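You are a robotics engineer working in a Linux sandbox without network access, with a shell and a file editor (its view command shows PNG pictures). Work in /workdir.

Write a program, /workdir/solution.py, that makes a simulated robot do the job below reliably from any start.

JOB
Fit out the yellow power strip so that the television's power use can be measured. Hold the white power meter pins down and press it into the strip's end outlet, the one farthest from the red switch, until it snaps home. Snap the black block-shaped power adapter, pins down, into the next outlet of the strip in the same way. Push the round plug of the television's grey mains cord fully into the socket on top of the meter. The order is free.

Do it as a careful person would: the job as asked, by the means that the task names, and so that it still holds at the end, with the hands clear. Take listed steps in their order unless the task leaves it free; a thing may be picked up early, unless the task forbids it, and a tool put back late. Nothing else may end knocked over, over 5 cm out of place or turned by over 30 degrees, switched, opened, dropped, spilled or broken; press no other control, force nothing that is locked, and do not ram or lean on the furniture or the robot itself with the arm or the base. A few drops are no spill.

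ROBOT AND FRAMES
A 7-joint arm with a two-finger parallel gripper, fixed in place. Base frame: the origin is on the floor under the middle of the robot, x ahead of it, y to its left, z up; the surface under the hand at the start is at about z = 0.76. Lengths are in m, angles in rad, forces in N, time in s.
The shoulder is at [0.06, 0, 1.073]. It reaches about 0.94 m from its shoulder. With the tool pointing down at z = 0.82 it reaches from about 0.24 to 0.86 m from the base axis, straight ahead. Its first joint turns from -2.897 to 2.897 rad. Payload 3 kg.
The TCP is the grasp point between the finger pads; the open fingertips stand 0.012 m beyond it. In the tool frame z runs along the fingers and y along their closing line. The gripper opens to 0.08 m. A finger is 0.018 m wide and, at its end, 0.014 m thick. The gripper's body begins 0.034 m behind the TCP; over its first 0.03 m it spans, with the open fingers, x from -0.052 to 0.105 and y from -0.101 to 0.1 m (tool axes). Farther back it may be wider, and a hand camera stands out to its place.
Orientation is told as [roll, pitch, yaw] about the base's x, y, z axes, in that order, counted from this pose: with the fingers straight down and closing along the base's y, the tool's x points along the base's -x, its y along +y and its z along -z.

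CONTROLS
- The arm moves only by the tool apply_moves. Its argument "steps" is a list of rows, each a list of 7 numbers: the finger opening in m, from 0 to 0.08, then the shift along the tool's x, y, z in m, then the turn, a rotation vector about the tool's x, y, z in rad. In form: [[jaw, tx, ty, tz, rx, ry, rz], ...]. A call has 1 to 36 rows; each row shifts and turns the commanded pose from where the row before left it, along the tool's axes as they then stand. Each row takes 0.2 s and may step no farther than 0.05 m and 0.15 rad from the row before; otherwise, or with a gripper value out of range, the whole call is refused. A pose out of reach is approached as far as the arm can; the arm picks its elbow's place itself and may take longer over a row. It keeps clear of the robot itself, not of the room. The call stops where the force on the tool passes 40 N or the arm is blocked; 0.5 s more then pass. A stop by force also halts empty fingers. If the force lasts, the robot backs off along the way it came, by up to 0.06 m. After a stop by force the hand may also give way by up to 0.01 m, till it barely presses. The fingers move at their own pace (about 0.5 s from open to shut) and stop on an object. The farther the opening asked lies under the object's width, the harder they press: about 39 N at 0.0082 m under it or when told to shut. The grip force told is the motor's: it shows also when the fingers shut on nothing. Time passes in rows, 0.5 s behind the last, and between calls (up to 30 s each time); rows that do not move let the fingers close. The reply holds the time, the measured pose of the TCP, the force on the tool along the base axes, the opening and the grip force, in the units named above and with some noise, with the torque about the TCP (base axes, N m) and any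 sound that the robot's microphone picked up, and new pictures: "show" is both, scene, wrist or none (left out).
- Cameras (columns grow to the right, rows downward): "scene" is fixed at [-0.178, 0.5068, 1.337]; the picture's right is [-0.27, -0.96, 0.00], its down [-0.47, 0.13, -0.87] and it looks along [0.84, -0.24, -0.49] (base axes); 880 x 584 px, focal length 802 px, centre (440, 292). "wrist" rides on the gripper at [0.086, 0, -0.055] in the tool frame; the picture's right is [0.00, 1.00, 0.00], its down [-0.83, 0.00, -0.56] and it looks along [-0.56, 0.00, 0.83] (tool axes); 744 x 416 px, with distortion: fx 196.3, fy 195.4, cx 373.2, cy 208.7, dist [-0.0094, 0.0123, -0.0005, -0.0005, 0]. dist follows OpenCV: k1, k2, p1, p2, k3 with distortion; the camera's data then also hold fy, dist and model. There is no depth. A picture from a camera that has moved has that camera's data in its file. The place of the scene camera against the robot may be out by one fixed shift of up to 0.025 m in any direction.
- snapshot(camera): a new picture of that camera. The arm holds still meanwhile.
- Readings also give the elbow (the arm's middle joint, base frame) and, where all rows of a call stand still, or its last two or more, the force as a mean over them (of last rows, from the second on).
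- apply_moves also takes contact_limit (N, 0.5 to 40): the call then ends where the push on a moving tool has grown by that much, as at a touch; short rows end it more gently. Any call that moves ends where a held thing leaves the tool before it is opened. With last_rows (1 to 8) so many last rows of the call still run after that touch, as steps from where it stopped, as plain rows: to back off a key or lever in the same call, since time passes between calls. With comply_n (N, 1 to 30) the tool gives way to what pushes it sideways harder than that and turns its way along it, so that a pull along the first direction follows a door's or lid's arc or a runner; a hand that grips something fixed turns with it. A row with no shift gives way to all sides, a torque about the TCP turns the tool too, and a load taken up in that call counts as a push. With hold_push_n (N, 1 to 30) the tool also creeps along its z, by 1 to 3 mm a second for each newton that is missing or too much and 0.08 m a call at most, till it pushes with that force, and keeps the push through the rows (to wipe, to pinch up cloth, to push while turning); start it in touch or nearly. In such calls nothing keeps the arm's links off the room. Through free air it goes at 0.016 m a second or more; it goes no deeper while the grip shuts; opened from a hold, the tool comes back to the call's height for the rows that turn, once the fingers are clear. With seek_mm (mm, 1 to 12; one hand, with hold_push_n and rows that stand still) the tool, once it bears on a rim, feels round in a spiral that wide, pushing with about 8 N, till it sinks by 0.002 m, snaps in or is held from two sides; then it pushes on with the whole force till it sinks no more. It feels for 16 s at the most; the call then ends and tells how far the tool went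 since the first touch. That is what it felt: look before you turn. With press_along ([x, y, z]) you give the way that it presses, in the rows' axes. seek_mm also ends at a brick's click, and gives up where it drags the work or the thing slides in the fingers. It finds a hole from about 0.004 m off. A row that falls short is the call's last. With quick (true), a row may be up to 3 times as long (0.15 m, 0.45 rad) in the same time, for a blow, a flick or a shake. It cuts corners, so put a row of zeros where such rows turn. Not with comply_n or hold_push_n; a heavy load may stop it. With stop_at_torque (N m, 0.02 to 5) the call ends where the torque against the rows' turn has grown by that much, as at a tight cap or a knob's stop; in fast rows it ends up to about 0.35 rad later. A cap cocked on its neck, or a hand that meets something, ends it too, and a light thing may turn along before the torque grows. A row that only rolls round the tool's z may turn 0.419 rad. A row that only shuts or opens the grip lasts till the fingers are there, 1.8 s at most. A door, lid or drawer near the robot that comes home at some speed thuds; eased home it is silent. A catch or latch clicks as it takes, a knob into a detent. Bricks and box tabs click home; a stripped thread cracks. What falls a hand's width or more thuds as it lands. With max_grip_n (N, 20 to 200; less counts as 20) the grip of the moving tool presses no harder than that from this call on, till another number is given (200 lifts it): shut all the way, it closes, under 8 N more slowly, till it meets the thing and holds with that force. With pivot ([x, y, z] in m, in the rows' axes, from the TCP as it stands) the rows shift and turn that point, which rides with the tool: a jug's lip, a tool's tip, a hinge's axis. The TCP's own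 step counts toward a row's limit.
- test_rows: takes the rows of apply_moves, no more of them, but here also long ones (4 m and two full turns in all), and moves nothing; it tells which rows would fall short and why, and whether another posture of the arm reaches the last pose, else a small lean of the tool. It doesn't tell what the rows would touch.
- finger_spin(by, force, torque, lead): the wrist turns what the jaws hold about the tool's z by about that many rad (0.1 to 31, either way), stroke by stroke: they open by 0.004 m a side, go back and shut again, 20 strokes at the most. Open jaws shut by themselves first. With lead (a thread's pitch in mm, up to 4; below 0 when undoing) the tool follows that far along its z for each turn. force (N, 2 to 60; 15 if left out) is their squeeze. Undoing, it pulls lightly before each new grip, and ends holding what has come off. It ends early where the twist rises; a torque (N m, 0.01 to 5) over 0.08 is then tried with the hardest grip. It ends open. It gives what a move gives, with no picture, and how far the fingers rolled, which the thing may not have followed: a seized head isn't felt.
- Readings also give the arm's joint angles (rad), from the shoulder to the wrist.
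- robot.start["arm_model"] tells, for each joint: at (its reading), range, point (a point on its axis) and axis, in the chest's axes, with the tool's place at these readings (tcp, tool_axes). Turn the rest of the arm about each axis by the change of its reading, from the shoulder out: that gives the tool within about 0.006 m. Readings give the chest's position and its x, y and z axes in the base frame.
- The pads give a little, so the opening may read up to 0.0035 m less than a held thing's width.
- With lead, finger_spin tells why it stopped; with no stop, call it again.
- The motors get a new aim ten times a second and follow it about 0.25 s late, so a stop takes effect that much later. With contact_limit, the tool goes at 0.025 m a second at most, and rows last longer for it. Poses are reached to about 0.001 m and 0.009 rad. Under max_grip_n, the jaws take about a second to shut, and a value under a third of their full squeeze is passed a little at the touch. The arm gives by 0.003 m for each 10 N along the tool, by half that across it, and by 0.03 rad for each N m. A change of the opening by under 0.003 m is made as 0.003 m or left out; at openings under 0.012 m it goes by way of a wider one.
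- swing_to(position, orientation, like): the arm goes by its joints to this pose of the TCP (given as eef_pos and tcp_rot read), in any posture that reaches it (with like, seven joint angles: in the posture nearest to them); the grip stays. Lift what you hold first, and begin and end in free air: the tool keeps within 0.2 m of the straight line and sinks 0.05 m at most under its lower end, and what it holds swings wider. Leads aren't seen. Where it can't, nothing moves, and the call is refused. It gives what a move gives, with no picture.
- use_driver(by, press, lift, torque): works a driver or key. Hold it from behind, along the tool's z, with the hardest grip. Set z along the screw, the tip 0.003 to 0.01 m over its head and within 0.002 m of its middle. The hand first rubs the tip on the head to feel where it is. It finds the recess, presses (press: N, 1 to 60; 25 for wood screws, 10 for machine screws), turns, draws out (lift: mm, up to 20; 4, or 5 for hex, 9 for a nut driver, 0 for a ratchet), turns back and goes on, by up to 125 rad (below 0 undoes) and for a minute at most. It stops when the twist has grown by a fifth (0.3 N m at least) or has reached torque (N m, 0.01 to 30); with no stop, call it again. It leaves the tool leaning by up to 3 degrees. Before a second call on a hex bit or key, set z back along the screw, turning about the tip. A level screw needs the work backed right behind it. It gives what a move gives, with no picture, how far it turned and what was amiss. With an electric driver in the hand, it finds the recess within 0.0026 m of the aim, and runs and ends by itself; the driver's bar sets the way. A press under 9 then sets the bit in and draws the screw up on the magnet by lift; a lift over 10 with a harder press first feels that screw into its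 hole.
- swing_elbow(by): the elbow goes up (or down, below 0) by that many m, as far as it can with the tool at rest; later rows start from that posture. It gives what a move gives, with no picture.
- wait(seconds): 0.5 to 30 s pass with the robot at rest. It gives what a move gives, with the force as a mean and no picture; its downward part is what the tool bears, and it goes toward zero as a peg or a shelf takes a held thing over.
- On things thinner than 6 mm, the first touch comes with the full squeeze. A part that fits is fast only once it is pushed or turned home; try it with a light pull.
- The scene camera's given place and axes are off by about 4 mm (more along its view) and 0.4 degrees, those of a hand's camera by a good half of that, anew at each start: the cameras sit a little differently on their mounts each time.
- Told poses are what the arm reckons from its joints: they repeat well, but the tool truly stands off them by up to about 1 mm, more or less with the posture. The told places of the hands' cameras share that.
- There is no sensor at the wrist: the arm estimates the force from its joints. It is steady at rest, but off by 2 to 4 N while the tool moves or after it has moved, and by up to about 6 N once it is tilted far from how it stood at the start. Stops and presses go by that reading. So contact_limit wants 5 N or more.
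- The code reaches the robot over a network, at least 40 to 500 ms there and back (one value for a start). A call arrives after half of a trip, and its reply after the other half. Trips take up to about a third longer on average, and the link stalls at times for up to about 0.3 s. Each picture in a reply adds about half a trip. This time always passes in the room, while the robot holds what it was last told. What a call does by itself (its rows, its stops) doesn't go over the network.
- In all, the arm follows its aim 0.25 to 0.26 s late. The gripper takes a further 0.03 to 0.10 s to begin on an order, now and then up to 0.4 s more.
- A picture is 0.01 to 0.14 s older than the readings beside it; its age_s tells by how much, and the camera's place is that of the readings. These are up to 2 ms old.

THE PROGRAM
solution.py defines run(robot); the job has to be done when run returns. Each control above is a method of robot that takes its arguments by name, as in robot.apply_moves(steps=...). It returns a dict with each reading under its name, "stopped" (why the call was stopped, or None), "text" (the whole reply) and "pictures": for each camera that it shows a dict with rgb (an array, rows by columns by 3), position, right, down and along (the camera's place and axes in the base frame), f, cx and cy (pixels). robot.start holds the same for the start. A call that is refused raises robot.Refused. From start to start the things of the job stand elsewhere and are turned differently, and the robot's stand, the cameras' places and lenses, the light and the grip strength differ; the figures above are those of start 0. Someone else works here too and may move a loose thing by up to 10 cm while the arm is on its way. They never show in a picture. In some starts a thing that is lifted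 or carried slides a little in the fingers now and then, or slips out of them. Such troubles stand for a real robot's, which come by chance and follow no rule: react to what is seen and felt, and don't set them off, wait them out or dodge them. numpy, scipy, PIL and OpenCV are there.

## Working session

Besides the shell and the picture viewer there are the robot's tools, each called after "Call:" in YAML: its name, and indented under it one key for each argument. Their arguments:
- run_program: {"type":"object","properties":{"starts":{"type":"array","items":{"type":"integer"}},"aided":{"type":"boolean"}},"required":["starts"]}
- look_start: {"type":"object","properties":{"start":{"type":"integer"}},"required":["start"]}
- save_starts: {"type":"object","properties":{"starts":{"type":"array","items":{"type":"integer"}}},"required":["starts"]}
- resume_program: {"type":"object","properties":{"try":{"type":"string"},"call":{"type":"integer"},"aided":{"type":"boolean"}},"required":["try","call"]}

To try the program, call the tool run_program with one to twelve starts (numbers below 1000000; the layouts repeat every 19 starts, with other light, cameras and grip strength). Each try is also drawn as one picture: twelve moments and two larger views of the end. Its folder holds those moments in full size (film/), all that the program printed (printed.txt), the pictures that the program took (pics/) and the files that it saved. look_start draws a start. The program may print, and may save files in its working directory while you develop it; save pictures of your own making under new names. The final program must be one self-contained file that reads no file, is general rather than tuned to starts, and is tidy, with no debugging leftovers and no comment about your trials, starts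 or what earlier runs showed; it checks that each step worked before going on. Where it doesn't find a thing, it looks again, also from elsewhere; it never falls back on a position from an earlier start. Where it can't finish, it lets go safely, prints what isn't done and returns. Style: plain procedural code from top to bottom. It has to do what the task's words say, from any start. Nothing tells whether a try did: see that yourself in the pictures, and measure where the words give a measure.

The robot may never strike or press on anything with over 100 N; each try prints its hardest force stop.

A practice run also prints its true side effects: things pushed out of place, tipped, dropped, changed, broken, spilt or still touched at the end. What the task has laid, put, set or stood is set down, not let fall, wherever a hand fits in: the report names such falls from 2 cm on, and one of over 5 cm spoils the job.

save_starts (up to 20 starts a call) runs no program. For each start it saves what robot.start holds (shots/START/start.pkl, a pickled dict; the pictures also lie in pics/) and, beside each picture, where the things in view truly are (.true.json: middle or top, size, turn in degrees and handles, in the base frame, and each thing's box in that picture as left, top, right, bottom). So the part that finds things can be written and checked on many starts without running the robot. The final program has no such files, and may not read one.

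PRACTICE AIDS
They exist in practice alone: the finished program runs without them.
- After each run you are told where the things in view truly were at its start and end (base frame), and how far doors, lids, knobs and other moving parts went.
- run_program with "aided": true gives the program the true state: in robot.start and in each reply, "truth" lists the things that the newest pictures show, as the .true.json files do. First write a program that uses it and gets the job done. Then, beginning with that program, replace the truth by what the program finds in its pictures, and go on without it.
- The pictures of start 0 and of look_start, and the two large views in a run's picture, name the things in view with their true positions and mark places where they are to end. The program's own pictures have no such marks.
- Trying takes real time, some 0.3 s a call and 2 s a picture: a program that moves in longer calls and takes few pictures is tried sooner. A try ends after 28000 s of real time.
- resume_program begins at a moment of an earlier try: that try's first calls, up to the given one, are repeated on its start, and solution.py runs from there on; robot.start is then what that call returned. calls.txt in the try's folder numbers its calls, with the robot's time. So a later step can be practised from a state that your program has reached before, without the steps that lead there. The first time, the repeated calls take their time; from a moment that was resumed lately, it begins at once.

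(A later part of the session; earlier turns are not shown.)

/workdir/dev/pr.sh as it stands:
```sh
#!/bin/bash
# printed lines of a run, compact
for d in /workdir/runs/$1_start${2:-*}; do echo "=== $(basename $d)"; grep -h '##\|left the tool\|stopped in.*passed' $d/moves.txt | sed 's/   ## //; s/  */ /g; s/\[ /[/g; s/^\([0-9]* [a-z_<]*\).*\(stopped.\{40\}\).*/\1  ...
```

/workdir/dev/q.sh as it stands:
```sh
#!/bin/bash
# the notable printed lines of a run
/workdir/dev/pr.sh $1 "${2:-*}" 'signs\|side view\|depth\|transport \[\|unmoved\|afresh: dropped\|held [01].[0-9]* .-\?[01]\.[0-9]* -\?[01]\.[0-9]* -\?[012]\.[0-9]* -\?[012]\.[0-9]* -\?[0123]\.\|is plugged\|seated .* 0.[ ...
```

```bash
cd /workdir; dev/q.sh 030 | grep -v "still .* -\?[01]\.[0-9]$" | grep -v "inspect adapter 0.8.* [01] -\?0.00\?[01]\?$\|inspect power meter [01].[09].* 1[56]5\? -0.00" | cut -c1-110
```

```text
=== 030_start114
press 32 4.4 [-2.2, -5.2, 2.3]
press 35 snap 0.2 [-9.1, -15.0, 31.9]
inspect television plug 0.85 [0.633 0.363 0.782] 67 0.0
twist 2 0.68 11.91 4.01 yaw 154
 truth plug: dyaw 2 tilt 66/67 d [1. 1. 1.]
take television plug yaw -152.0 lean 37 theta 30 crowd 0
held 0.94 [-0.2 0.1 -0.4 -0.2 7.8 1. ]
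 truth plug: dyaw 0 tilt 49/50 d [1. 0. 1.]
held 0.82 [-0.1 0.1 0. -0.4 7. -0.2]
 truth plug: dyaw -3 tilt 32/34 d [1. 1. -0.]
Starting afresh: the power meter is no longer where it was.
held 0.85 [-0. -0.2 -4.3 0.3 3. -0.2]
 truth plug: dyaw -6 tilt 41/42 d [4. -2. -4.]
While putting it back: the television plug has swung in the fingers.
inspect television plug 0.43 [0.793 0.395 0.794] 108 0.016
inspect television plug 0.82 [0.657 0.385 0.778] 106 0.0
turn over 647 106 -> 45 [0.568 0.237 0.761] lean 45
take television plug yaw 54.0 lean 16 theta 90 crowd 3
inspect television plug 0.83 [0.578 0.247 0.778] 107 0.0
turn over 635 107 -> 45 [0.518 0.361 0.761] lean 45
take television plug yaw 65.0 lean 17 theta 90 crowd 0
inspect television plug 0.28 [0.563 0.497 0.869] 100 0.091
inspect television plug 0.81 [0.523 0.34 0.778] 107 -0.0
turn over 1008 107 -> 105 [0.55 0.226 0.761] lean 5
take television plug yaw -140.0 lean 3 theta 110 crowd 0
held 0.72 [-0.2 -0.3 -0. -0.3 -7.7 -0.1]
 truth plug: dyaw -93 tilt 104/113 d [2. 1. -0.]
inspect television plug 0.83 [0.547 0.225 0.778] 106 -0.0
turn over 1007 106 -> 105 [0.515 0.376 0.761] lean 5
take television plug yaw -138.0 lean 4 theta 110 crowd 0
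held 0.78 [0. -0.3 0.3 -0. -8.5 -0.1]
 truth plug: dyaw -94 tilt 105/114 d [2. 1. -0.]
held 0.73 [0.1 -0.3 0.2 -0.3 5.8 -0.7]
 truth plug: dyaw -92 tilt 96/100 d [2. 1. 1.]
inspect television plug 0.87 [0.521 0.366 0.778] 105 -0.0
turn over 1005 105 -> 105 [0.519 0.246 0.761] lean 5
take television plug yaw -150.0 lean 5 theta 110 crowd 0
held 0.79 [-0.3 -0. 0. -0.7 -7.3 0.2]
 truth plug: dyaw -94 tilt 106/112 d [2. 1. -0.]
inspect television plug 0.88 [0.517 0.245 0.778] 106 -0.0
turn over 1021 106 -> 105 [0.525 0.385 0.761] lean 5
take television plug yaw -149.0 lean 4 theta 110 crowd 0
held 0.73 [-0.3 0. -0.1 -0.4 -8.1 0.2]
 truth plug: dyaw -92 tilt 104/113 d [2. 1. -0.]
Traceback (most recent call last):
=== 030_start115
inspect television plug 0.88 [0.588 0.221 0.781] 53 -0.001
twist 2 0.67 8.45 2.17 yaw -69
 truth plug: dyaw 3 tilt 52/54 d [-2. 0. -1.]
take television plug yaw -104.0 lean 54 theta 0 crowd 2
seek [1.8 0.6 17.1 0.1 0.2 1.4] 
seek [0.2 -1.4 16.8 0.1 -0.2 -0. ] 
seek [-0.7 1.1 16.9 -0.1 -0.6 1.3] 
seek [0.2 2.7 17. -0. -0.1 0.7] 
=== 030_start118
socket 3 [-0.2 1. 0. 0. 0. -0.4]
inspect television plug 0.85 [0.642 0.246 0.782] 64 -0.0
twist 2 0.7 13.18 3.81 yaw -169
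 truth plug: dyaw 3 tilt 63/64 d [2. 1. 1.]
take television plug yaw -124.0 lean 34 theta 30 crowd 0
Starting afresh: a place is out of reach.
inspect television plug 0.86 [0.642 0.246 0.782] 63 0.0
twist 2 0.68 13.2 3.66 yaw -168
 truth plug: dyaw 4 tilt 63/64 d [2. 1. 1.]
take television plug yaw 49.0 lean 19 theta 45 crowd 0
held 0.83 [-0. -0. -8.2 -0.1 13.5 -0.2]
 truth plug: dyaw 9 tilt 53/67 d [2. 3. -1.]
held 1.0 [-0. 0.4 8.4 0.7 -14.7 0.4]
 truth plug: dyaw 2 tilt 34/35 d [1. 0. 1.]
=== 030_start119
inspect television plug 0.83 [0.696 0.336 0.787] 13 -0.0
twist 7 0.65 4.1 0.87 yaw 171
 truth plug: dyaw 3 tilt 14/13 d [-1. 1. -0.]
take television plug yaw 171.0 lean 13 theta 0 crowd 0
seek [-0.6 -5.6 6.6 0.6 -0.4 -4.1] 
=== 030_start121
inspect television plug 0.88 [0.607 0.341 0.781] 67 0.0
twist 2 0.67 11.88 2.64 yaw 67
 truth plug: dyaw 4 tilt 67/68 d [1. -0. 0.]
take television plug yaw 133.0 lean 23 theta 45 crowd 0
held 0.62 [-0.1 0.3 -3.9 -0. -6.1 0.7]
 truth plug: dyaw -3 tilt 58/65 d [1. 0. -1.]
held 0.69 [-0.7 0.2 -0.1 -0.5 5.9 0.7]
 truth plug: dyaw 2 tilt 43/46 d [4. 1. -2.]
held 0.23 [-0. -0.1 -0.1 1.8 -14.6 -0.7]
 truth plug: dyaw 3 tilt 18/19 d [0. -0. -0.]
socket 1 [1.1 0.8 0. 0. 0. 0.9]
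=== 030_start127
inspect television plug 0.86 [0.539 0.295 0.783] 57 0.002
twist 2 0.68 12.4 3.19 yaw 167
 truth plug: dyaw 2 tilt 56/56 d [0. -0. 1.]
take television plug yaw -162.0 lean 56 theta 0 crowd 1
218 transport<approach<insert<advance<plug_in stopped in row 6: the held thing left the tool;
Starting afresh: the television plug is not between the fingers.
inspect television plug 0.87 [0.541 0.297 0.784] 51 0.0
twist 2 0.67 10.45 2.05 yaw -176
 truth plug: dyaw 11 tilt 51/51 d [0. -0. 0.]
take television plug yaw -175.0 lean 51 theta 0 crowd 1
held 0.9 [0. 0. -3. 0.3 15.3 0.3]
 truth plug: dyaw -13 tilt 34/31 d [-0. -2. 2.]
seek [0.2 0.2 17.9 0.3 0. -0.1] 
held 0.7 [0. 0. 0. -0.3 4.4 -0.2]
 truth plug: dyaw -25 tilt 0/4 d [-1. 1. 2.]
seek [0.6 -0.8 17.9 -0.1 -0.1 0.1] 
seek [0. -0.6 18.1 0.3 0.1 -0.1] 
seek [0.1 0.5 18. -0.1 -0.1 1.2] 
seek [-0.8 1.8 18. 0.2 -0.3 0.7] 
seek [0.4 0.3 18.1 0.1 -0.5 -0.8] 
held 0.67 [0. 0. -0. 1.1 -4.5 0.4]
 truth plug: dyaw -25 tilt 8/4 d [0. 0. 1.]
seek [-0.1 -0.8 17.3 -0.1 -0. 0.5] 
Starting afresh: the pins of the television plug do not find the slots.
held 0.72 [-0. -0. 3.7 0.3 -4.7 0.3]
 truth plug: dyaw -68 tilt 21/19 d [-3. -2. 3.]
held 0.81 [-0. -0.1 4. 1.1 -5. -0.1]
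 truth plug: dyaw -68 tilt 23/17 d [-4. -3. 7.]
held 0.65 [-0. 0. -9.9 -1.5 10.7 -0.4]
 truth plug: dyaw -72 tilt 25/29 d [2. 0. -1.]
held 0.65 [-0. -0.1 5.2 1. -5.9 0.6]
 truth plug: dyaw -70 tilt 30/28 d [-1. -1. 2.]
held 0.81 [0. 0. -6.5 -0.6 0. -0.2]
 truth plug: dyaw -55 tilt 33/35 d [0. 0. 0.]
held 0.93 [0. -0. -5.2 0.1 3. 0.2]
 truth plug: dyaw -82 tilt 45/42 d [1. -0. 0.]
While putting it back: the television plug has swung in the fingers.
inspect television plug 0.87 [0.545 0.29 0.781] 66 -0.0
twist 2 0.67 11.42 3.54 yaw 167
 truth plug: dyaw 0 tilt 66/67 d [0. -1. 1.]
take television plug yaw 42.0 lean 22 theta 45 crowd 0
held 0.9 [0. 0. -12.6 -0.9 14.6 -1. ]
 truth plug: dyaw -8 tilt 60/76 d [3. 6. -4.]
held 0.89 [-0. -0.2 12.2 0.2 -16.5 0.9]
 truth plug: dyaw 1 tilt 43/44 d [1. 1. -1.]
=== 030_start129
inspect television plug 0.9 [0.456 0.128 0.786] 1 0.001
twist 6 0.66 4.21 0.69 yaw 60
 truth plug: dyaw 2 tilt 0/1 d [0. 1. -0.]
take television plug yaw 90.0 lean 1 theta 0 crowd 0
=== 030_start131
inspect television plug 0.38 [0.964 0.09 0.79 ] 14 0.003
inspect television plug 0.88 [0.511 0.09 0.784] 42 -0.001
twist 2 0.67 5.28 1.67 yaw -92
 truth plug: dyaw -1 tilt 42/43 d [-0. -0. 0.]
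take television plug yaw -122.0 lean 23 theta 20 crowd 2
held 0.85 [-0. -0.2 -4. 2.1 2.7 -0.3]
 truth plug: dyaw -2 tilt 33/30 d [1. -3. -3.]
held 0.81 [-0. 0.1 3. -1.7 -4. 0.2]
 truth plug: dyaw 0 tilt 19/19 d [0. -0. 1.]
still power meter 0.96 2.0
=== 030_start132
press 32 1.0 [-6.0, -7.9, 25.9]
press 35 snap 0.8 [-6.5, -7.9, 33.0]
inspect television plug 0.87 [0.547 0.289 0.786] 0 0.0
twist 8 0.68 4.46 1.7 yaw 140
 truth plug: dyaw -1 tilt 0/0 d [-1. 1. 0.]
take television plug yaw -80.0 lean 0 theta 0 crowd 0
```

```bash
cd /workdir; wc -l src/*.py; cat src/a_head.py src/b_geom.py src/b_things.py src/c_arm.py
```

```text
   18 src/a_head.py
   76 src/b_geom.py
   59 src/b_things.py
  155 src/c_arm.py
  214 src/d_see.py
  209 src/e_find.py
  397 src/f_grasp.py
   79 src/f_plug.py
   86 src/g_insert.py
  106 src/h_main.py
 1399 total
"""Plug the adapter and the power meter into the strip, and the television into the meter.

Poses are 4x4 matrices, lengths are in metres and angles in degrees unless a name says otherwise.
The frame of each of the three things lies in its face, amid its pins, with the pins along -z;
a socket's frame lies in its plate. A thing is home when its frame meets its socket's.
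"""
from collections import deque
from contextlib import suppress
from itertools import islice, product
from types import SimpleNamespace

import cv2
import numpy as np
from numpy.linalg import inv, norm
from scipy.ndimage import gaussian_filter1d, maximum_filter1d, rank_filter
from scipy.optimize import least_squares
from scipy.spatial.transform import Rotation

# ---------------------------------------------------------------- geometry

def frame(position=(0, 0, 0), axes=np.eye(3)):
    pose = np.eye(4)
    pose[:3, :3], pose[:3, 3] = axes, position
    return pose


def shift(x=0.0, y=0.0, z=0.0):
    return frame((x, y, z))


def turn(axis, degrees):
    return frame(axes=Rotation.from_euler(axis, degrees, degrees=True).as_matrix())


def nudge(step):
    """The pose of a shift followed by a rotation vector."""
    return frame(step[:3], cv2.Rodrigues(np.asarray(step[3:], float))[0])


def step_between(a, b):
    """The shift and rotation vector, in the axes of a, that lead from a to b."""
    change = inv(a) @ b
    return np.r_[change[:3, 3], Rotation.from_matrix(change[:3, :3]).as_rotvec()]


def gap(a, b):
    """The distance and the angle between two poses."""
    step = step_between(a, b)
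    return norm(step[:3]), np.degrees(norm(step[3:]))


def place(pose, points):
    return np.asarray(points) @ pose[:3, :3].T + pose[:3, 3]


def heading(vector):
    return np.degrees(np.arctan2(vector[1], vector[0]))


def level(vector):
    """The level unit vector with the same heading."""
    return turn("z", heading(vector))[:3, 0]


def tilt_of(pose):
    """The angle between a pose's z axis and the vertical."""
    return np.degrees(np.arccos(np.clip(pose[2, 2], -1, 1)))


def wrap(degrees):
    return (degrees + 180) % 360 - 180


def block(low, high, radius=0.0):
    """Points whose hull is a box with rounded edges."""
    low, high = np.array(low) + radius, np.array(high) - radius
    octant = np.array([(i, j, 3 - i - j) for i in range(4) for j in range(4 - i)], float)
    octant *= radius / norm(octant, axis=1, keepdims=True)
    signs = [np.array([x, y, z]) for x in (-1, 1) for y in (-1, 1) for z in (-1, 1)]
    return np.unique(np.vstack([np.where(s > 0, high, low) + s * octant for s in signs]), axis=0)


def lattice(low, high, grain=0.01):
    """Points that fill a box."""
    ticks = [np.linspace(a, b, int((b - a) / grain) + 2) for a, b in zip(low, high)]
    return np.stack(np.meshgrid(*ticks), -1).reshape(-1, 3)


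def lathe(profile):
    """Points of a body turned about z, from (radius, height) pairs."""
    angles = np.radians(np.arange(0, 360, 12))
    return np.array([(r * np.cos(a), r * np.sin(a), z) for r, z in profile for a in angles])


# ---------------------------------------------------------------- shapes

PINS = np.array([(-0.007, 0.0054, 0), (0.007, 0.0054, 0), (0, -0.0086, 0)])
PIN_LENGTH = 0.016
BLADES = [block(pin - (0.0009, 0.003, 0.0155), pin + (0.0009, 0.003, 0)) for pin in PINS]
PLATE_HEIGHT = 0.035
CEILING = 0.13  # no loose thing on the table is taller
GRAIN = 0.005  # of the height map
END_OUTLET, NEXT_OUTLET, LAST_OUTLET = np.eye(4), shift(x=-0.1282), shift(x=-0.2514)
METER_SOCKET = shift(0.0018, -0.0003, 0.044)
SOCKETS = [END_OUTLET, NEXT_OUTLET, LAST_OUTLET, END_OUTLET @ METER_SOCKET]
NECK = (0, 0, 0.042)
METER_KEYS = np.array([(-0.077, 0.011, 0.04), (-0.031, 0.027, 0.049)])
CORD_STUB = block((-0.0205, 0.032, 0.037), (-0.0165, 0.041, 0.041))

# seat: where it belongs, in the strip's frame; parts: convex pieces of the shape;
# channel and sign: the colour step at its edge (0: either way);
# mark, girth, anchor: the patch by which it is spotted, the patch's radius and where that lies;
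# rests: the attitudes in which it may lie, each tried at every yaw_step;
# stages: how it may be set down after a tumble, as (steps left to stand on its pins, axis, angles).
STRIP = SimpleNamespace(
    name="power strip", channel="yellow", sign=1,
    parts=[block((-0.325, -0.031, -0.035), (0.035, 0.031, -0.001), 0.006)], feet=[],
    mark=lambda view: view.red > 0.15, girth=(0.006, 0.02), anchor=(-0.301, 0, 0),
    rests=[np.eye(4)], yaw_step=10)
ADAPTER = SimpleNamespace(
    name="adapter", seat=NEXT_OUTLET, channel="bright", sign=-1,
    parts=[block((-0.0233, -0.0341, 0.0007), (0.0233, 0.0289, 0.0453), 0.0035)], feet=BLADES,
    mark=lambda view: (view.bright < 0.45) | (view.bright < 0.75) & (view.pale > 0.35 * view.bright),
    girth=(0.014, 0.042), anchor=(0, -0.002, 0.023),
    rests=[np.eye(4), turn("x", 90), turn("y", 90), turn("x", 35), turn("y", 35)], yaw_step=36,
    stages=[(0, "x", [0]), (0.5, "x", [37, -37]), (0.6, "y", [45, -45]), (1, "x", [90]), (1, "y", [90, -90])])
METER = SimpleNamespace(
    name="power meter", seat=END_OUTLET, channel="pale", sign=1,
    parts=[block((-0.0968, -0.03, 0.004), (0.0287, 0.03, 0.0428), 0.0042)], feet=BLADES,
    mark=lambda view: view.pale > 0.6, girth=(0.014, 0.045), anchor=(-0.034, 0, 0.023),
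    rests=[turn("y", -14), turn("x", 90), turn("x", 180), turn("x", 35), turn("y", 90)], yaw_step=36,
    stages=[(0, "y", [-14]), (0.1, "y", [10]), (0.6, "x", [50, -50]), (1, "y", [90, -90]), (2, "x", [90, -90])])
PLUG = SimpleNamespace(
    name="television plug", seat=END_OUTLET @ METER_SOCKET, channel="pale", sign=0,
    parts=[lathe([(0.0178, 0), (0.0183, 0.003), (0.0179, 0.008), (0.0165, 0.013), (0.0137, 0.018), (0.0095, 0.023)]),
           lathe([(0.0095, 0.023), (0.0067, 0.03)]), lathe([(0.0067, 0.03), (0.0056, 0.05)])], feet=BLADES,
    mark=lambda view: view.pale > 0.28, girth=(0.012, 0.026), anchor=(0, 0, 0.01),
    rests=[turn("y", 10), turn("y", 45), turn("y", 80), turn("y", 107)], yaw_step=45,
    stages=[(0, "y", [0]), (0.3, "y", [20]), (0.7, "y", [45]), (1.2, "y", [70]), (2, "y", [105])])
THINGS = (ADAPTER, METER, PLUG)

# The hand, in the tool's frame; the finger is drawn with its pad at y = 0.
FINGER = [block((-0.009, 0, -0.01), (0.009, 0.014, 0.012)),
          np.vstack([block((-0.009, 0.008, 0), (0.009, 0.015, 0.001)),
                     block((-0.012, 0.008, -0.036), (0.012, 0.03, -0.035))])]
BODY = np.vstack([lattice((-0.02, -0.1, -0.05), (0.02, 0.1, -0.034), 0.012),
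                  lattice((-0.032, -0.1, -0.09), (0.032, 0.1, -0.05), 0.015),
                  lattice((-0.052, -0.03, -0.09), (-0.03, 0.03, -0.038)),
                  place(shift(0.086, 0, -0.055) @ turn("y", -34), lattice((-0.02, -0.02, -0.038), (0.02, 0.02, 0.002)))])
PALM_EDGE = (0.02, 0, -0.036)
LINE_OF_SIGHT = lattice((0.025, -0.008, -0.03), (0.06, 0.008, 0.005))


# ---------------------------------------------------------------- the arm

state = SimpleNamespace()
OPEN, SHUT = 0.08, 0.0
DOWN = turn("y", 180)
CAMERA = np.array([0.086, 0.0, -0.055])


class Trouble(Exception):
    """A step did not work; the words say why."""


class OutOfReach(Trouble):
    pass


def tool_at(position, yaw, lean=0.0):
    """A tool pose with level jaws; a lean above zero lowers the camera's side."""
    return frame(position) @ turn("z", yaw) @ turn("y", -lean) @ DOWN


def tool_of(reply):
    return frame(reply["eef_pos"], Rotation.from_euler("xyz", reply["tcp_rot"]).as_matrix()) @ DOWN


def hand():
    return tool_of(state.reply)


def lean_and_yaw(tool):
    """A tool's attitude as a yaw, followed by a rotation vector about a level axis."""
    axis = np.cross([0, 0, -1], tool[:3, 2])
    lean = axis / np.sinc(np.arccos(np.clip(-tool[2, 2], -1, 1)) / np.pi)
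    return lean, heading((nudge(np.r_[0, 0, 0, -lean]) @ tool @ DOWN)[:3, 0])


def arm_pose(joints):
    """The tool's pose and Jacobian at these joint angles."""
    model, pose, axes, points = state.model, frame(state.chest), [], []
    for angle, at, axis, point in zip(joints, model["at"], model["axis"], model["point"]):
        axes.append(pose[:3, :3] @ axis)
        points.append(place(pose, point))
        swing = cv2.Rodrigues(np.array(axis) * (angle - at))[0]
        pose = pose @ frame(point - swing @ point, swing)
    pose = pose @ frame(model["tcp"], np.transpose(model["tool_axes"]))
    return pose, np.vstack([np.cross(axes, pose[:3, 3] - points).T, np.transpose(axes)])


def posture(goal, margin=0.06):
    """Joint angles that reach this tool pose with the elbow up, or None."""
    low, high = np.transpose(state.model["range"]) + [[margin], [-margin]]
    azimuth = heading(goal[:3, 3] - state.model["point"][0])
    middle = np.degrees(low[6] + high[6]) / 2
    roll = middle + wrap(azimuth - lean_and_yaw(goal)[1] - middle)
    joints = np.clip([np.radians(azimuth), 0.5, 0, 1.6, 0, 1.0, np.radians(roll)], low, high)
    weight = np.array([1, 1, 1, 0.3, 0.3, 0.3])
    freedom = np.array([1, 1, 0.1, 1, 1, 1, 1])
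    for _ in range(25):
        pose, jacobian = arm_pose(joints)
        error = weight * np.r_[goal[:3, 3] - pose[:3, 3], cv2.Rodrigues(goal[:3, :3] @ pose[:3, :3].T)[0].ravel()]
        if norm(error) < 5e-4:
            return joints
        jacobian = jacobian * weight[:, None] * freedom
        change = freedom * (jacobian.T @ np.linalg.solve(jacobian @ jacobian.T + 4e-4 * np.eye(6), error))
        joints = np.clip(joints + change * min(1, 0.5 / abs(change).max()), low, high)
    return None


def way_between(start, goal, stride=0.045, twist=0.13):
    """Evenly spaced tool poses from near the hand to the goal, turning the way that the wrist allows."""
    (lean0, yaw0), (lean1, yaw1) = lean_and_yaw(start), lean_and_yaw(goal)
    spin, now = wrap(yaw1 - yaw0), state.reply["joint angles"]
    then = posture(goal, margin=0) if abs(spin) > 20 else None
    if then is not None:
        roll = np.degrees(then[6] - now[6] + then[4] * np.cos(then[5]) - now[4] * np.cos(now[5]))
        allowed = heading(goal[:3, 3]) - heading(start[:3, 3]) - roll
        spin = allowed + wrap(spin - allowed)
    line = goal[:3, 3] - start[:3, 3]
    count = int(max(norm(line) / stride, np.hypot(np.radians(spin), norm(lean1 - lean0)) / twist)) + 1
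    return [nudge(np.r_[start[:3, 3] + line * t, lean0 + (lean1 - lean0) * t]) @ turn("z", yaw0 + spin * t) @ DOWN
            for t in np.linspace(0, 1, count + 1)]


def send(steps, **options):
    """Run steps of the tool with the present jaw setting; tell whether all of them ran."""
    for first in range(0, len(steps), 36):
        rows = [[state.jaw, *map(float, step)] for step in steps[first:first + 36]]
        state.reply = state.robot.apply_moves(steps=rows, **options)
        state.sounds += str(state.reply.get("heard", ""))
        if state.reply["stopped"]:
            return False
    return True


def rest(rows, **options):
    return send(np.zeros((rows, 6)), **options)


def set_jaw(opening):
    state.jaw = opening
    rest(4)


def move(goal, stride=0.045, twist=0.13, within=0.004, **options):
    """Go straight to a tool pose; tell whether the hand got there."""
    for _ in range(3):
        way = way_between(hand(), goal, stride, twist)
        if not send([step_between(a, b) for a, b in zip(way, way[1:])], **options):
            return False
        distance, angle = gap(hand(), goal)
        if distance < within and angle < 1.0:
            return True
    return distance < 2 * within + 0.002 and angle < 3.0


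def raised(pose, height):
    """The pose, lifted to this height above the table if it is lower."""
    return shift(z=max(0, state.table + height - pose[2, 3])) @ pose


def drawn_in(tool):
    """The tool pose, drawn toward the robot until it is in reach."""
    inward = -level(tool[:3, 3])
    for back in np.arange(0, 0.3, 0.02):
        if posture(frame(back * inward) @ tool) is not None:
            return frame(back * inward) @ tool
    raise OutOfReach("a place is out of reach")


def travel(goal):
    """Take the empty hand to a tool pose, well above the things on the table."""
    over = drawn_in(raised(goal, state.headroom))
    if hand()[2, 3] < state.table + state.headroom - 0.01:
        lifted = raised(hand(), state.headroom)
        with suppress(OutOfReach):
            lifted = drawn_in(lifted)
        move(lifted, within=0.01)
    orientation = Rotation.from_matrix((over @ DOWN)[:3, :3]).as_euler("xyz")
    try:
        state.reply = state.robot.swing_to(position=over[:3, 3].tolist(), orientation=orientation.tolist(),
                                           like=posture(over).tolist())
    except state.robot.Refused:
        move(over)
    if gap(hand(), goal)[0] > 0.004 and not move(goal):
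        raise Trouble("the hand was stopped on its way")


def begin(robot):
    state.robot, state.reply, state.jaw, state.sounds = robot, robot.start, OPEN, ""
    state.model, state.chest = robot.start["arm_model"], robot.start["chest position"]
    state.table, state.headroom, state.mount = 0.76, 0.2, np.eye(4)
    state.places, state.views, state.load, state.calibrated = {}, deque(maxlen=16), None, False
    state.home, state.blocked, state.remedy = [], [], None
```

```bash
cd /workdir; cat src/d_see.py src/e_find.py
```

```text
# ---------------------------------------------------------------- seeing

def project(view, points):
    """Pixel positions of points given in the base frame."""
    seen = place(inv(view.told @ state.mount), points)
    return seen[..., :2] / np.maximum(seen[..., 2:], 0.005) * view.lens.diagonal()[:2] + view.lens[:2, 2]


def sample(image, pixels):
    pixels = np.atleast_3d(pixels).astype(np.float32)
    return cv2.remap(image, pixels, None, cv2.INTER_LINEAR)


def cover(view, parts):
    """A mask of the pixels that these convex parts, given in the base frame, cover."""
    mask = np.zeros(view.rgb.shape[:2], np.uint8)
    for part in parts:
        hull = cv2.convexHull(np.round(np.clip(project(view, part), -3e3, 3e3) * 16).astype(np.int32))
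        cv2.fillConvexPoly(mask, hull, 1, shift=4)
    return mask


def view_of(reply):
    """The hand camera's picture, with colour channels that are scaled to the table's colour.

    clear marks what the hand does not hide; room tells how far down from the ceiling each line of sight is free.
    """
    picture = reply["pictures"]["wrist"]
    axes = Rotation.from_matrix(np.transpose([picture[key] for key in ("right", "down", "along")])).as_matrix()
    lens = np.array([[picture["f"], 0, picture["cx"]], [0, picture["fy"], picture["cy"]], [0, 0, 1]])
    raw = picture["rgb"].astype(np.float32)
    source, _ = cv2.initUndistortRectifyMap(lens, np.array(picture["dist"]), None, lens, raw.shape[1::-1], cv2.CV_32FC2)
    view = SimpleNamespace(rgb=cv2.remap(raw, source, None, cv2.INTER_CUBIC), lens=lens,
                           told=frame(picture["position"], axes), tool=tool_of(reply))
    red, green, blue = cv2.split(cv2.GaussianBlur(view.rgb, (0, 0), 0.7))
    teal = (green > 1.4 * red) & (blue > 1.3 * red) & (green > 30)
    table = np.median(view.rgb[teal], axis=0) if teal.any() else np.array([35.0, 110.0, 100.0])
    view.bright = np.maximum(green, red) / table[1]
    view.pale = np.maximum(np.minimum(red, blue) - green * table[0] / table[1], 0) / (table[1] - table[0])
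    view.yellow = np.maximum(np.minimum(red, green) - blue, 0) / table[1]
    view.red = np.maximum(red - 1.5 * np.maximum(green, blue), 0) / table[1]
    fingers = [(part + [0, reply["opening"] / 2, 0]) * [1, side, 1] for part in FINGER for side in (-1, 1)]
    hidden = cover(view, [place(view.tool, part) for part in fingers])
    hidden[int(project(view, place(view.tool, PALM_EDGE))[1]):] = 1
    view.clear = cv2.erode(sample(np.ones_like(hidden), source) * (1 - hidden), np.ones((5, 5)), borderValue=0)
    bare = (view.pale < 0.3 * view.bright) & (blue > 0.6 * green) & (view.bright > 0.4)
    room = np.where(bare, CEILING, (view.yellow > 0.35) * (CEILING - PLATE_HEIGHT))
    view.room = cv2.erode(np.float32(view.clear * room), np.ones((3, 3)))
    return view


def look(tool=None):
    if tool is not None:
        travel(tool)
    rest(1, show="wrist")
    view = view_of(state.reply)
    if tool is not None:
        state.views.append(view)
    return view


def grid(plane, half, grain):
    """Points that cover a square in the xy plane of a pose."""
    ticks = np.arange(-round(half / grain), round(half / grain) + 1) * grain
    x, y = np.meshgrid(ticks, ticks)
    return place(plane, np.dstack([x, y, 0 * x]))


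def find_slots(view, guess, reach=0.012, turns=(0,)):
    """The pixel positions of a socket's three slots, sought near the guess; None if they are not seen."""
    grain = 0.00025
    x, y = grid(np.eye(4), 0.016, grain).transpose(2, 0, 1)[:2]
    pattern = sum((abs(x - u) < 0.0015) & (abs(y - v) < 0.0039) for u, v, _ in PINS)
    pattern = cv2.GaussianBlur(1 - pattern.astype(np.float32), (0, 0), 2.5)
    found = []
    for angle in turns:
        plane = guess @ turn("z", angle)
        image = sample(view.bright, project(view, grid(plane, 0.016 + reach, grain)))
        _, score, _, (column, row) = cv2.minMaxLoc(cv2.matchTemplate(image, pattern, cv2.TM_CCOEFF_NORMED))
        found.append((score, plane @ shift(column * grain - reach, row * grain - reach),
                      image[row:row + len(x), column:column + len(x)]))
    score, plane, patch = max(found, key=lambda entry: entry[0])
    if score < 0.7:
        return None
    slots = PINS.copy()
    for slot in slots:
        for _ in range(3):
            window = (abs(x - slot[0]) < 0.0035) & (abs(y - slot[1]) < 0.006)
            plate, hole = np.percentile(patch[window], 80), patch[window].min()
            dark = window * np.clip((plate - patch) / (plate - hole + 1e-6) - 0.15, 1e-6, 0.5)
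            slot[:2] = (dark * x).sum() / dark.sum(), (dark * y).sum() / dark.sum()
    pixels = project(view, place(plane, slots))
    return pixels if sample(view.clear, pixels[None]).all() else None


def outline(view, pose, parts):
    """Points on a shape's visible silhouette, in the shape's frame, and its outward normals there."""
    hulls, points, normals, owner = [], [], [], []
    for index, part in enumerate(parts):
        pixels = project(view, place(pose, part))
        ring = cv2.convexHull(pixels.astype(np.float32), returnPoints=False).ravel()
        hulls.append(pixels[ring].astype(np.float32))
        ring = np.r_[ring, ring[0]]
        sides = np.diff(pixels[ring], axis=0)
        run = np.r_[0, np.cumsum(norm(sides, axis=1))]
        stops = np.linspace(0, run[-1], int(min(run[-1] / 2 + 1, 120)), endpoint=False)
        along = sides[np.searchsorted(run[1:-1], stops, side="right")]
        points.append(np.transpose([np.interp(stops, run, column) for column in part[ring].T]))
        normals.append(along[:, ::-1] * [1, -1] / (norm(along, axis=1, keepdims=True) + 1e-9))
        owner += [index] * len(stops)
    points, normals = np.vstack(points), np.vstack(normals)
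    pixels = project(view, place(pose, points))
    keep = sample(view.clear, pixels[None])[0] > 0
    for index, hull in enumerate(hulls if len(hulls) > 1 else []):
        keep &= [other == index or cv2.pointPolygonTest(hull, tuple(pixel), False) < 0
                 for other, pixel in zip(owner, pixels + normals)]
    return points[keep], normals[keep]


def find_edges(view, thing, pixels, normals, reach):
    """How far along each normal the thing's edge lies, in pixels, and how plain it is (0 to 1)."""
    ticks = np.arange(-reach - 3, reach + 3.1, 0.5)
    line = pixels[:, None] + ticks[:, None] * normals[:, None]
    profile = sample(getattr(view, thing.channel), line)
    inside, outside = profile[:, :-10], profile[:, 10:]
    sign = thing.sign or np.where(profile[:, -1:] > 1.3 * profile[:, :1] + 0.2, -1, 1)
    slope = sign * (profile[:, 3:-7] - profile[:, 7:-3])
    contrast = sign * (inside - outside) / (np.maximum(inside, outside) + 0.1)
    before, here, after, ticks = slope[:, :-2], slope[:, 1:-1], slope[:, 2:], ticks[6:-6]
    plain = np.clip(contrast[:, 1:-1] * 3 - 0.5, 0, 1) * (here >= before) * (here > after)
    plain *= sample(view.clear, line[:, 6:-6])
    steep = np.maximum(here, 0) / (slope.max(axis=1, keepdims=True) + 1e-6)
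    best = np.arange(len(pixels)), np.argmax(plain * (1 + steep) * (1 - 0.5 * (ticks / reach) ** 2), axis=1)
    bend = np.minimum(before[best] - 2 * here[best] + after[best], -1e-6)
    return ticks[best[1]] + np.clip(0.25 * (before[best] - after[best]) / bend, -0.5, 0.5), plain[best]


def fit(views, thing, pose, reaches=(10, 8, 6, 5, 4, 3, 2, 2), doubts=lambda pose: []):
    """Fit a thing's silhouette to the views; give its pose and the share of the outline that agrees.

    doubts(pose) lists how far a pose strays from what else is known of it, in standard deviations.
    """
    share = 0.0
    for reach in reaches:
        edges = []
        for view in views:
            points, normals = outline(view, pose, thing.parts)
            if len(points):
                pixels = project(view, place(pose, points))
                offset, plain = find_edges(view, thing, pixels, normals, reach)
                edges.append((view, points, normals, (pixels * normals).sum(axis=1) + offset, plain))
        if sum(len(edge[1]) for edge in edges) < 12:
            return pose, 0.0

        def misses(pose):
            return np.concatenate([(project(view, place(pose, points)) * normals).sum(axis=1) - target
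                                   for view, points, normals, target, _ in edges] + [doubts(pose)])

        plain, miss = np.concatenate([edge[4] for edge in edges]), misses(pose)
        scale = np.array([0.001] * 3 + [0.02] * 3)
        slopes = np.transpose([(misses(pose @ nudge(step)) - miss) * 10 for step in np.diag(scale / 10)])
        step, weight = np.zeros(6), np.ones(len(miss))
        for _ in range(4):
            left = (miss + slopes @ step)[:len(plain)]
            weight[:len(plain)] = plain / (1 + (left / (0.3 * reach)) ** 2)
            step = -np.linalg.solve(slopes.T * weight @ slopes + 0.1 * np.eye(6), slopes.T * weight @ miss)
        pose, share = pose @ nudge(step * scale), np.mean((plain > 0.3) & (abs(left) < 1.2))
    return pose, share


def close_up(view, centre, radius, size=72):
    """An enlarged part of a view."""
    pixel = project(view, centre)
    zoom = size / 2 / norm(project(view, centre + radius * view.told[:3, 0]) - pixel)
    warp = np.array([[zoom, 0, size / 2 - zoom * pixel[0]], [0, zoom, size / 2 - zoom * pixel[1]], [0, 0, 1]])
    return SimpleNamespace(told=view.told, lens=warp @ view.lens, zoom=zoom,
                           rgb=cv2.warpAffine(view.rgb, warp[:2], (size, size)),
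                           clear=cv2.warpAffine(view.clear, warp[:2], (size, size)))


def pin_evidence(view, thing, pose, twists=(0,)):
    """For each twist of a thing about its z axis, how well its pins explain the picture there.

    The pins mirror their surroundings, so each face may have any colour.
    """
    view = close_up(view, place(pose, (0, 0, -PIN_LENGTH / 2)), 0.026, 84)
    camera = place(inv(pose), (view.told @ state.mount)[:3, 3])
    body = cover(view, [place(pose, part) for part in thing.parts])
    window = cover(view, [place(pose, lathe([(0.015, 0), (0.015, -0.015)]))]) & view.clear
    rim = cv2.morphologyEx(body, cv2.MORPH_GRADIENT, np.ones((7, 7)))
    window = (window & (1 - rim) & (1 - body if camera[2] > 0 else 1)) > 0
    if window.sum() < 200:
        return np.zeros(len(twists))
    rows, columns = np.array(np.nonzero(window)) / len(window) - 0.5
    backdrop = [rows ** i * columns ** j for i in range(5) for j in range(5 - i)] + [body[window]]
    colours = np.log(np.maximum(view.rgb[window], 0) + 20)

    def unexplained(terms):
        terms = np.array(terms, float)
        return np.sum((colours - terms.T @ np.linalg.solve(terms @ terms.T + 1e-6 * np.eye(len(terms)), terms @ colours)) ** 2)

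    evidence = []
    for twist in twists:
        eye, faces, nearer = place(turn("z", -twist), camera), [], np.zeros_like(body)
        for index in np.argsort(norm(PINS - eye, axis=1)):
            for axis in range(3):
                side = np.sign(eye[axis] - BLADES[index][:, axis].mean()) * BLADES[index][:, axis]
                face = cover(view, [place(pose @ turn("z", twist), BLADES[index][side == side.max()])]) & (1 - nearer)
                faces.append(cv2.GaussianBlur(face.astype(np.float32), (0, 0), 0.8 * view.zoom)[window])
                nearer |= face
        evidence.append(np.log(unexplained(backdrop) / unexplained(backdrop + faces)))
    return np.array(evidence)


# ---------------------------------------------------------------- finding

def lowest(thing, pose):
    """The height of the thing's lowest point above the table."""
    return place(pose, np.vstack(thing.parts + thing.feet))[:, 2].min() - state.table


def resting(thing, spot, attitude, floor=0.0):
    """The pose of a thing that rests at this spot, on the table or on something as high as the floor."""
    pose = frame(spot) @ attitude @ inv(frame(thing.anchor))
    return shift(z=floor - lowest(thing, pose)) @ pose


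def best_fit(views, thing, spot, floor=0.0):
    """Fit the thing at a spot, starting from every way in which it may lie; give its pose and share."""
    def doubts(pose):
        return [(lowest(thing, pose) - floor) / (0.001 if len(views) == 1 else 0.008)]

    guesses = [fit(views, thing, resting(thing, spot, turn("z", yaw) @ attitude, floor), (12, 8, 5), doubts)
               for attitude in thing.rests for yaw in range(0, 360, thing.yaw_step)]
    guesses.sort(key=lambda guess: -guess[1])
    return max((fit(views, thing, pose @ shift(x=slide), doubts=doubts) for pose, _ in guesses[:4]
                for slide in (0, -0.012, 0.012, -0.025, 0.025)), key=lambda guess: guess[1])


def spots(views, thing, middle, half):
    """Places level with the middle where the views show a patch of the thing's colour and size; nearest first."""
    grain = 0.002
    points = grid(frame(middle), half, grain)
    seen = sum(sample(view.clear, project(view, points)) for view in views)
    marked = sum(sample(thing.mark(view) * view.clear, project(view, points)) for view in views)
    patches = cv2.morphologyEx(np.uint8((marked == seen) & (seen > 0)), cv2.MORPH_CLOSE, np.ones((3, 3)))
    girth = cv2.GaussianBlur(cv2.distanceTransform(patches, cv2.DIST_L2, 5), (0, 0), 1) * grain
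    peaks = (girth == cv2.dilate(girth, np.ones((21, 21)))) & (girth > thing.girth[0]) & (girth < thing.girth[1])
    found = []
    for row, column in np.argwhere(peaks):
        spot, ring = points[row, column], int(2.2 * girth[row, column] / grain)
        around = patches[max(row - ring, 0):row + ring + 1, max(column - ring, 0):column + ring + 1]
        if 0.3 < norm(spot[:2]) < 0.95 and around.mean() < 0.65:
            found.append(spot)
    return sorted(found, key=lambda spot: norm(spot - middle))


def sightings(view, thing):
    """Poses that the thing may have in an overview, the likeliest first."""
    found = [best_fit([view], thing, spot) for spot in spots([view], thing, [*view.told[:2, 3], state.table + 0.03], 0.5)]
    return [pose for pose, share in sorted(found, key=lambda entry: -entry[1]) if share > 0.45]


def viewpoint(spot, yaw, lean=0.0, height=0.11):
    """A tool pose over a spot, with a yaw that is counted from the arm's own direction."""
    return drawn_in(tool_at(spot + [0, 0, height], heading(spot) + yaw, lean))


def look_round(spot):
    return [look(viewpoint(spot, yaw, height=0.125)) for yaw in (160, 40, -80)]


def look_wide(spot):
    """Look toward a spot from farther out, to see what stands round it."""
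    for yaw in (-20, 100, 195):
        look(viewpoint(spot - 0.08 * turn("z", heading(spot) + yaw)[:3, 0], yaw, height=state.table + state.headroom - spot[2]))


def slots_in(views, guess, sockets, reach, turns):
    """For each socket of a thing that a view shows: the view, the slots in the thing's frame, and their pixels."""
    seen = [(view, place(socket, PINS), find_slots(view, guess @ socket, reach, turns))
            for view in views for socket in sockets]
    return [entry for entry in seen if entry[2] is not None]


def calibrate(views, strip):
    """Find the strip, the table's height and how the camera sits, from the outlets' slots."""
    seen = slots_in(views, strip, SOCKETS[:2], 0.016, (0,))
    if len({id(view) for view, _, _ in seen}) < 4:
        return None

    def placed(values):
        return strip @ nudge([*values[6:9], 0, 0, values[9]])

    def misses(values):
        state.mount = nudge(values[:6])
        return np.concatenate([(project(view, place(placed(values), slots)) - pixels).ravel()
                               for view, slots, pixels in seen] + [values[:6] / 0.02])

    values = least_squares(misses, np.zeros(10), x_scale=0.01, loss="soft_l1", f_scale=0.3).x
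    if misses(values).std() > 0.45:
        state.mount = np.eye(4)
        return None
    state.table, state.calibrated = placed(values)[2, 3] - PLATE_HEIGHT, True
    return placed(values)


def measure_sockets(views, guess, sockets, reach=0.012):
    """Correct the place and yaw of a thing by the slots of its sockets; None if none is seen."""
    seen = slots_in(views, guess, sockets, reach, (0, -8, 8))
    if not seen:
        return None

    def placed(values):
        return guess @ nudge([values[0], values[1], 0, 0, 0, values[2]])

    answer = least_squares(lambda values: np.concatenate(
        [(project(view, place(placed(values), slots)) - pixels).ravel() for view, slots, pixels in seen]),
        np.zeros(3), x_scale=0.01, loss="soft_l1", f_scale=0.5)
    return placed(answer.x) if np.median(abs(answer.fun)) < 1 else None


def like_poses(thing, pose):
    """The poses in which a box-shaped thing has nearly the same silhouette."""
    quarter = 90 if thing is ADAPTER else 180
    middle = frame(thing.anchor)
    return [pose @ middle @ turn("z", end) @ turn("y", side) @ inv(middle)
            for end in (0, 180) for side in range(0, 360, quarter)]


def stub_darkness(views, pose):
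    """How much darker than its surroundings the place of the adapter's cord stub is."""
    darkness = []
    for view in views:
        free = view.clear & (1 - cv2.dilate(cover(view, [place(pose, ADAPTER.parts[0])]), np.ones((3, 3))))
        stub = cover(view, [place(pose, CORD_STUB)])
        around = cv2.dilate(stub, np.ones((11, 11))) & (1 - cv2.dilate(stub, np.ones((5, 5)))) & free
        if (stub & free).sum() > 8 and around.any():
            darkness.append(1 - view.bright[stub & free > 0].mean() / np.median(view.bright[around > 0]))
    return np.mean(darkness) if darkness else 0.0


def right_way_round(views, thing, pose):
    """Tell by pins, slots and cord which of the like poses the adapter or the meter has; None if none fits."""
    def signs(pose):
        pins = [pin_evidence(view, thing, pose)[0] for view in views]
        worth = sum(evidence - 0.4 for evidence in pins if evidence)
        if thing is ADAPTER:
            return worth + 2 * stub_darkness(views, pose)
        facing = [view for view in views if (inv(pose @ METER_SOCKET) @ view.told)[2, 3] > 0.03]
        return worth + sum(find_slots(view, pose @ METER_SOCKET, 0.004) is not None for view in facing)

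    print("signs", np.round(sorted(map(signs, like_poses(thing, pose)))[::-1][:3], 2))
    pose = max(like_poses(thing, pose), key=signs)
    return fit(views, thing, pose, (4, 3, 2))[0] if signs(pose) > 0.25 else None


def inspect_strip(pose):
    """Look at the strip from close by; give its exact pose, or None if it is not there."""
    pose = shift(*pose[:2, 3], state.table + PLATE_HEIGHT) @ turn("z", heading(pose[:3, 0]))
    views = [look(viewpoint(place(pose, (along, 0, 0)), yaw, lean, 0.16 if METER in state.home else 0.1))
             for along, yaw, lean in ((-0.12, 170, -20), (-0.06, 100, 0), (-0.12, 30, -15), (-0.02, 10, 20), (-0.06, -80, 0))]
    return measure_sockets(views, pose, SOCKETS, 0.016) if state.calibrated else calibrate(views, pose)


def make_out(views, thing, guess):
    """The pose and share of the thing that the views show near a guess, on the table or on top of the others."""
    best, spot = fit(views, thing, guess), place(guess, thing.anchor)
    for floor in (0, PLATE_HEIGHT, PLATE_HEIGHT + METER_SOCKET[2, 3]):
        middle = np.r_[spot[:2], state.table + floor + 0.025]
        for near in spots(views, thing, middle, 0.16)[:2] or [middle]:
            best = max(best, best_fit(views, thing, near, floor), key=lambda guess: guess[1])
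            if best[1] > 0.75:
                return best
    return best


def inspect(thing, pose):
    """Look round the place of a pose from close by; give the thing's exact pose, or None if it is not there."""
    if thing is STRIP:
        return inspect_strip(pose)
    for _ in range(2):
        spot = place(pose, thing.anchor)
        views = look_round(spot)
        pose, share = make_out(views, thing, pose)
        print("inspect", thing.name, round(share, 2), np.round(place(pose, thing.anchor), 3), round(tilt_of(pose)), round(lowest(thing, pose), 3))
        if share < 0.45 or norm(place(pose, thing.anchor)[:2] - spot[:2]) < 0.04:
            break
    if share < 0.6:
        return None
    return pose if thing is PLUG else right_way_round(views, thing, pose)


def guesses_for(thing):
    """Where the thing was last known to be, and then what one overview after another shows."""
    if thing.name in state.places:
        yield state.places[thing.name]
    near = state.places.get(thing.name, state.places.get(STRIP.name, hand()))[:3, 3]
    for swing, radius in ((0, 0.52), (-20, 0.45), (15, 0.66), (-45, 0.6), (45, 0.45)):
        azimuth = heading(near) + swing
        overview = look(drawn_in(tool_at(place(turn("z", azimuth), (radius, 0, state.table + 0.32)), azimuth + 180, -25)))
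        yield from sightings(overview, thing)[:2]


def note(thing, pose):
    """Keep a thing's pose in mind; what is plugged into the strip goes with the strip."""
    state.places[thing.name] = pose
    for seated in state.home:
        state.places[seated.name] = state.places[STRIP.name] @ seated.seat


def find(thing):
    for guess in guesses_for(thing):
        try:
            pose = inspect(thing, guess)
        except OutOfReach:
            continue
        if pose is not None:
            note(thing, pose)
            return pose
    raise Trouble(f"the {thing.name} was not found")
```

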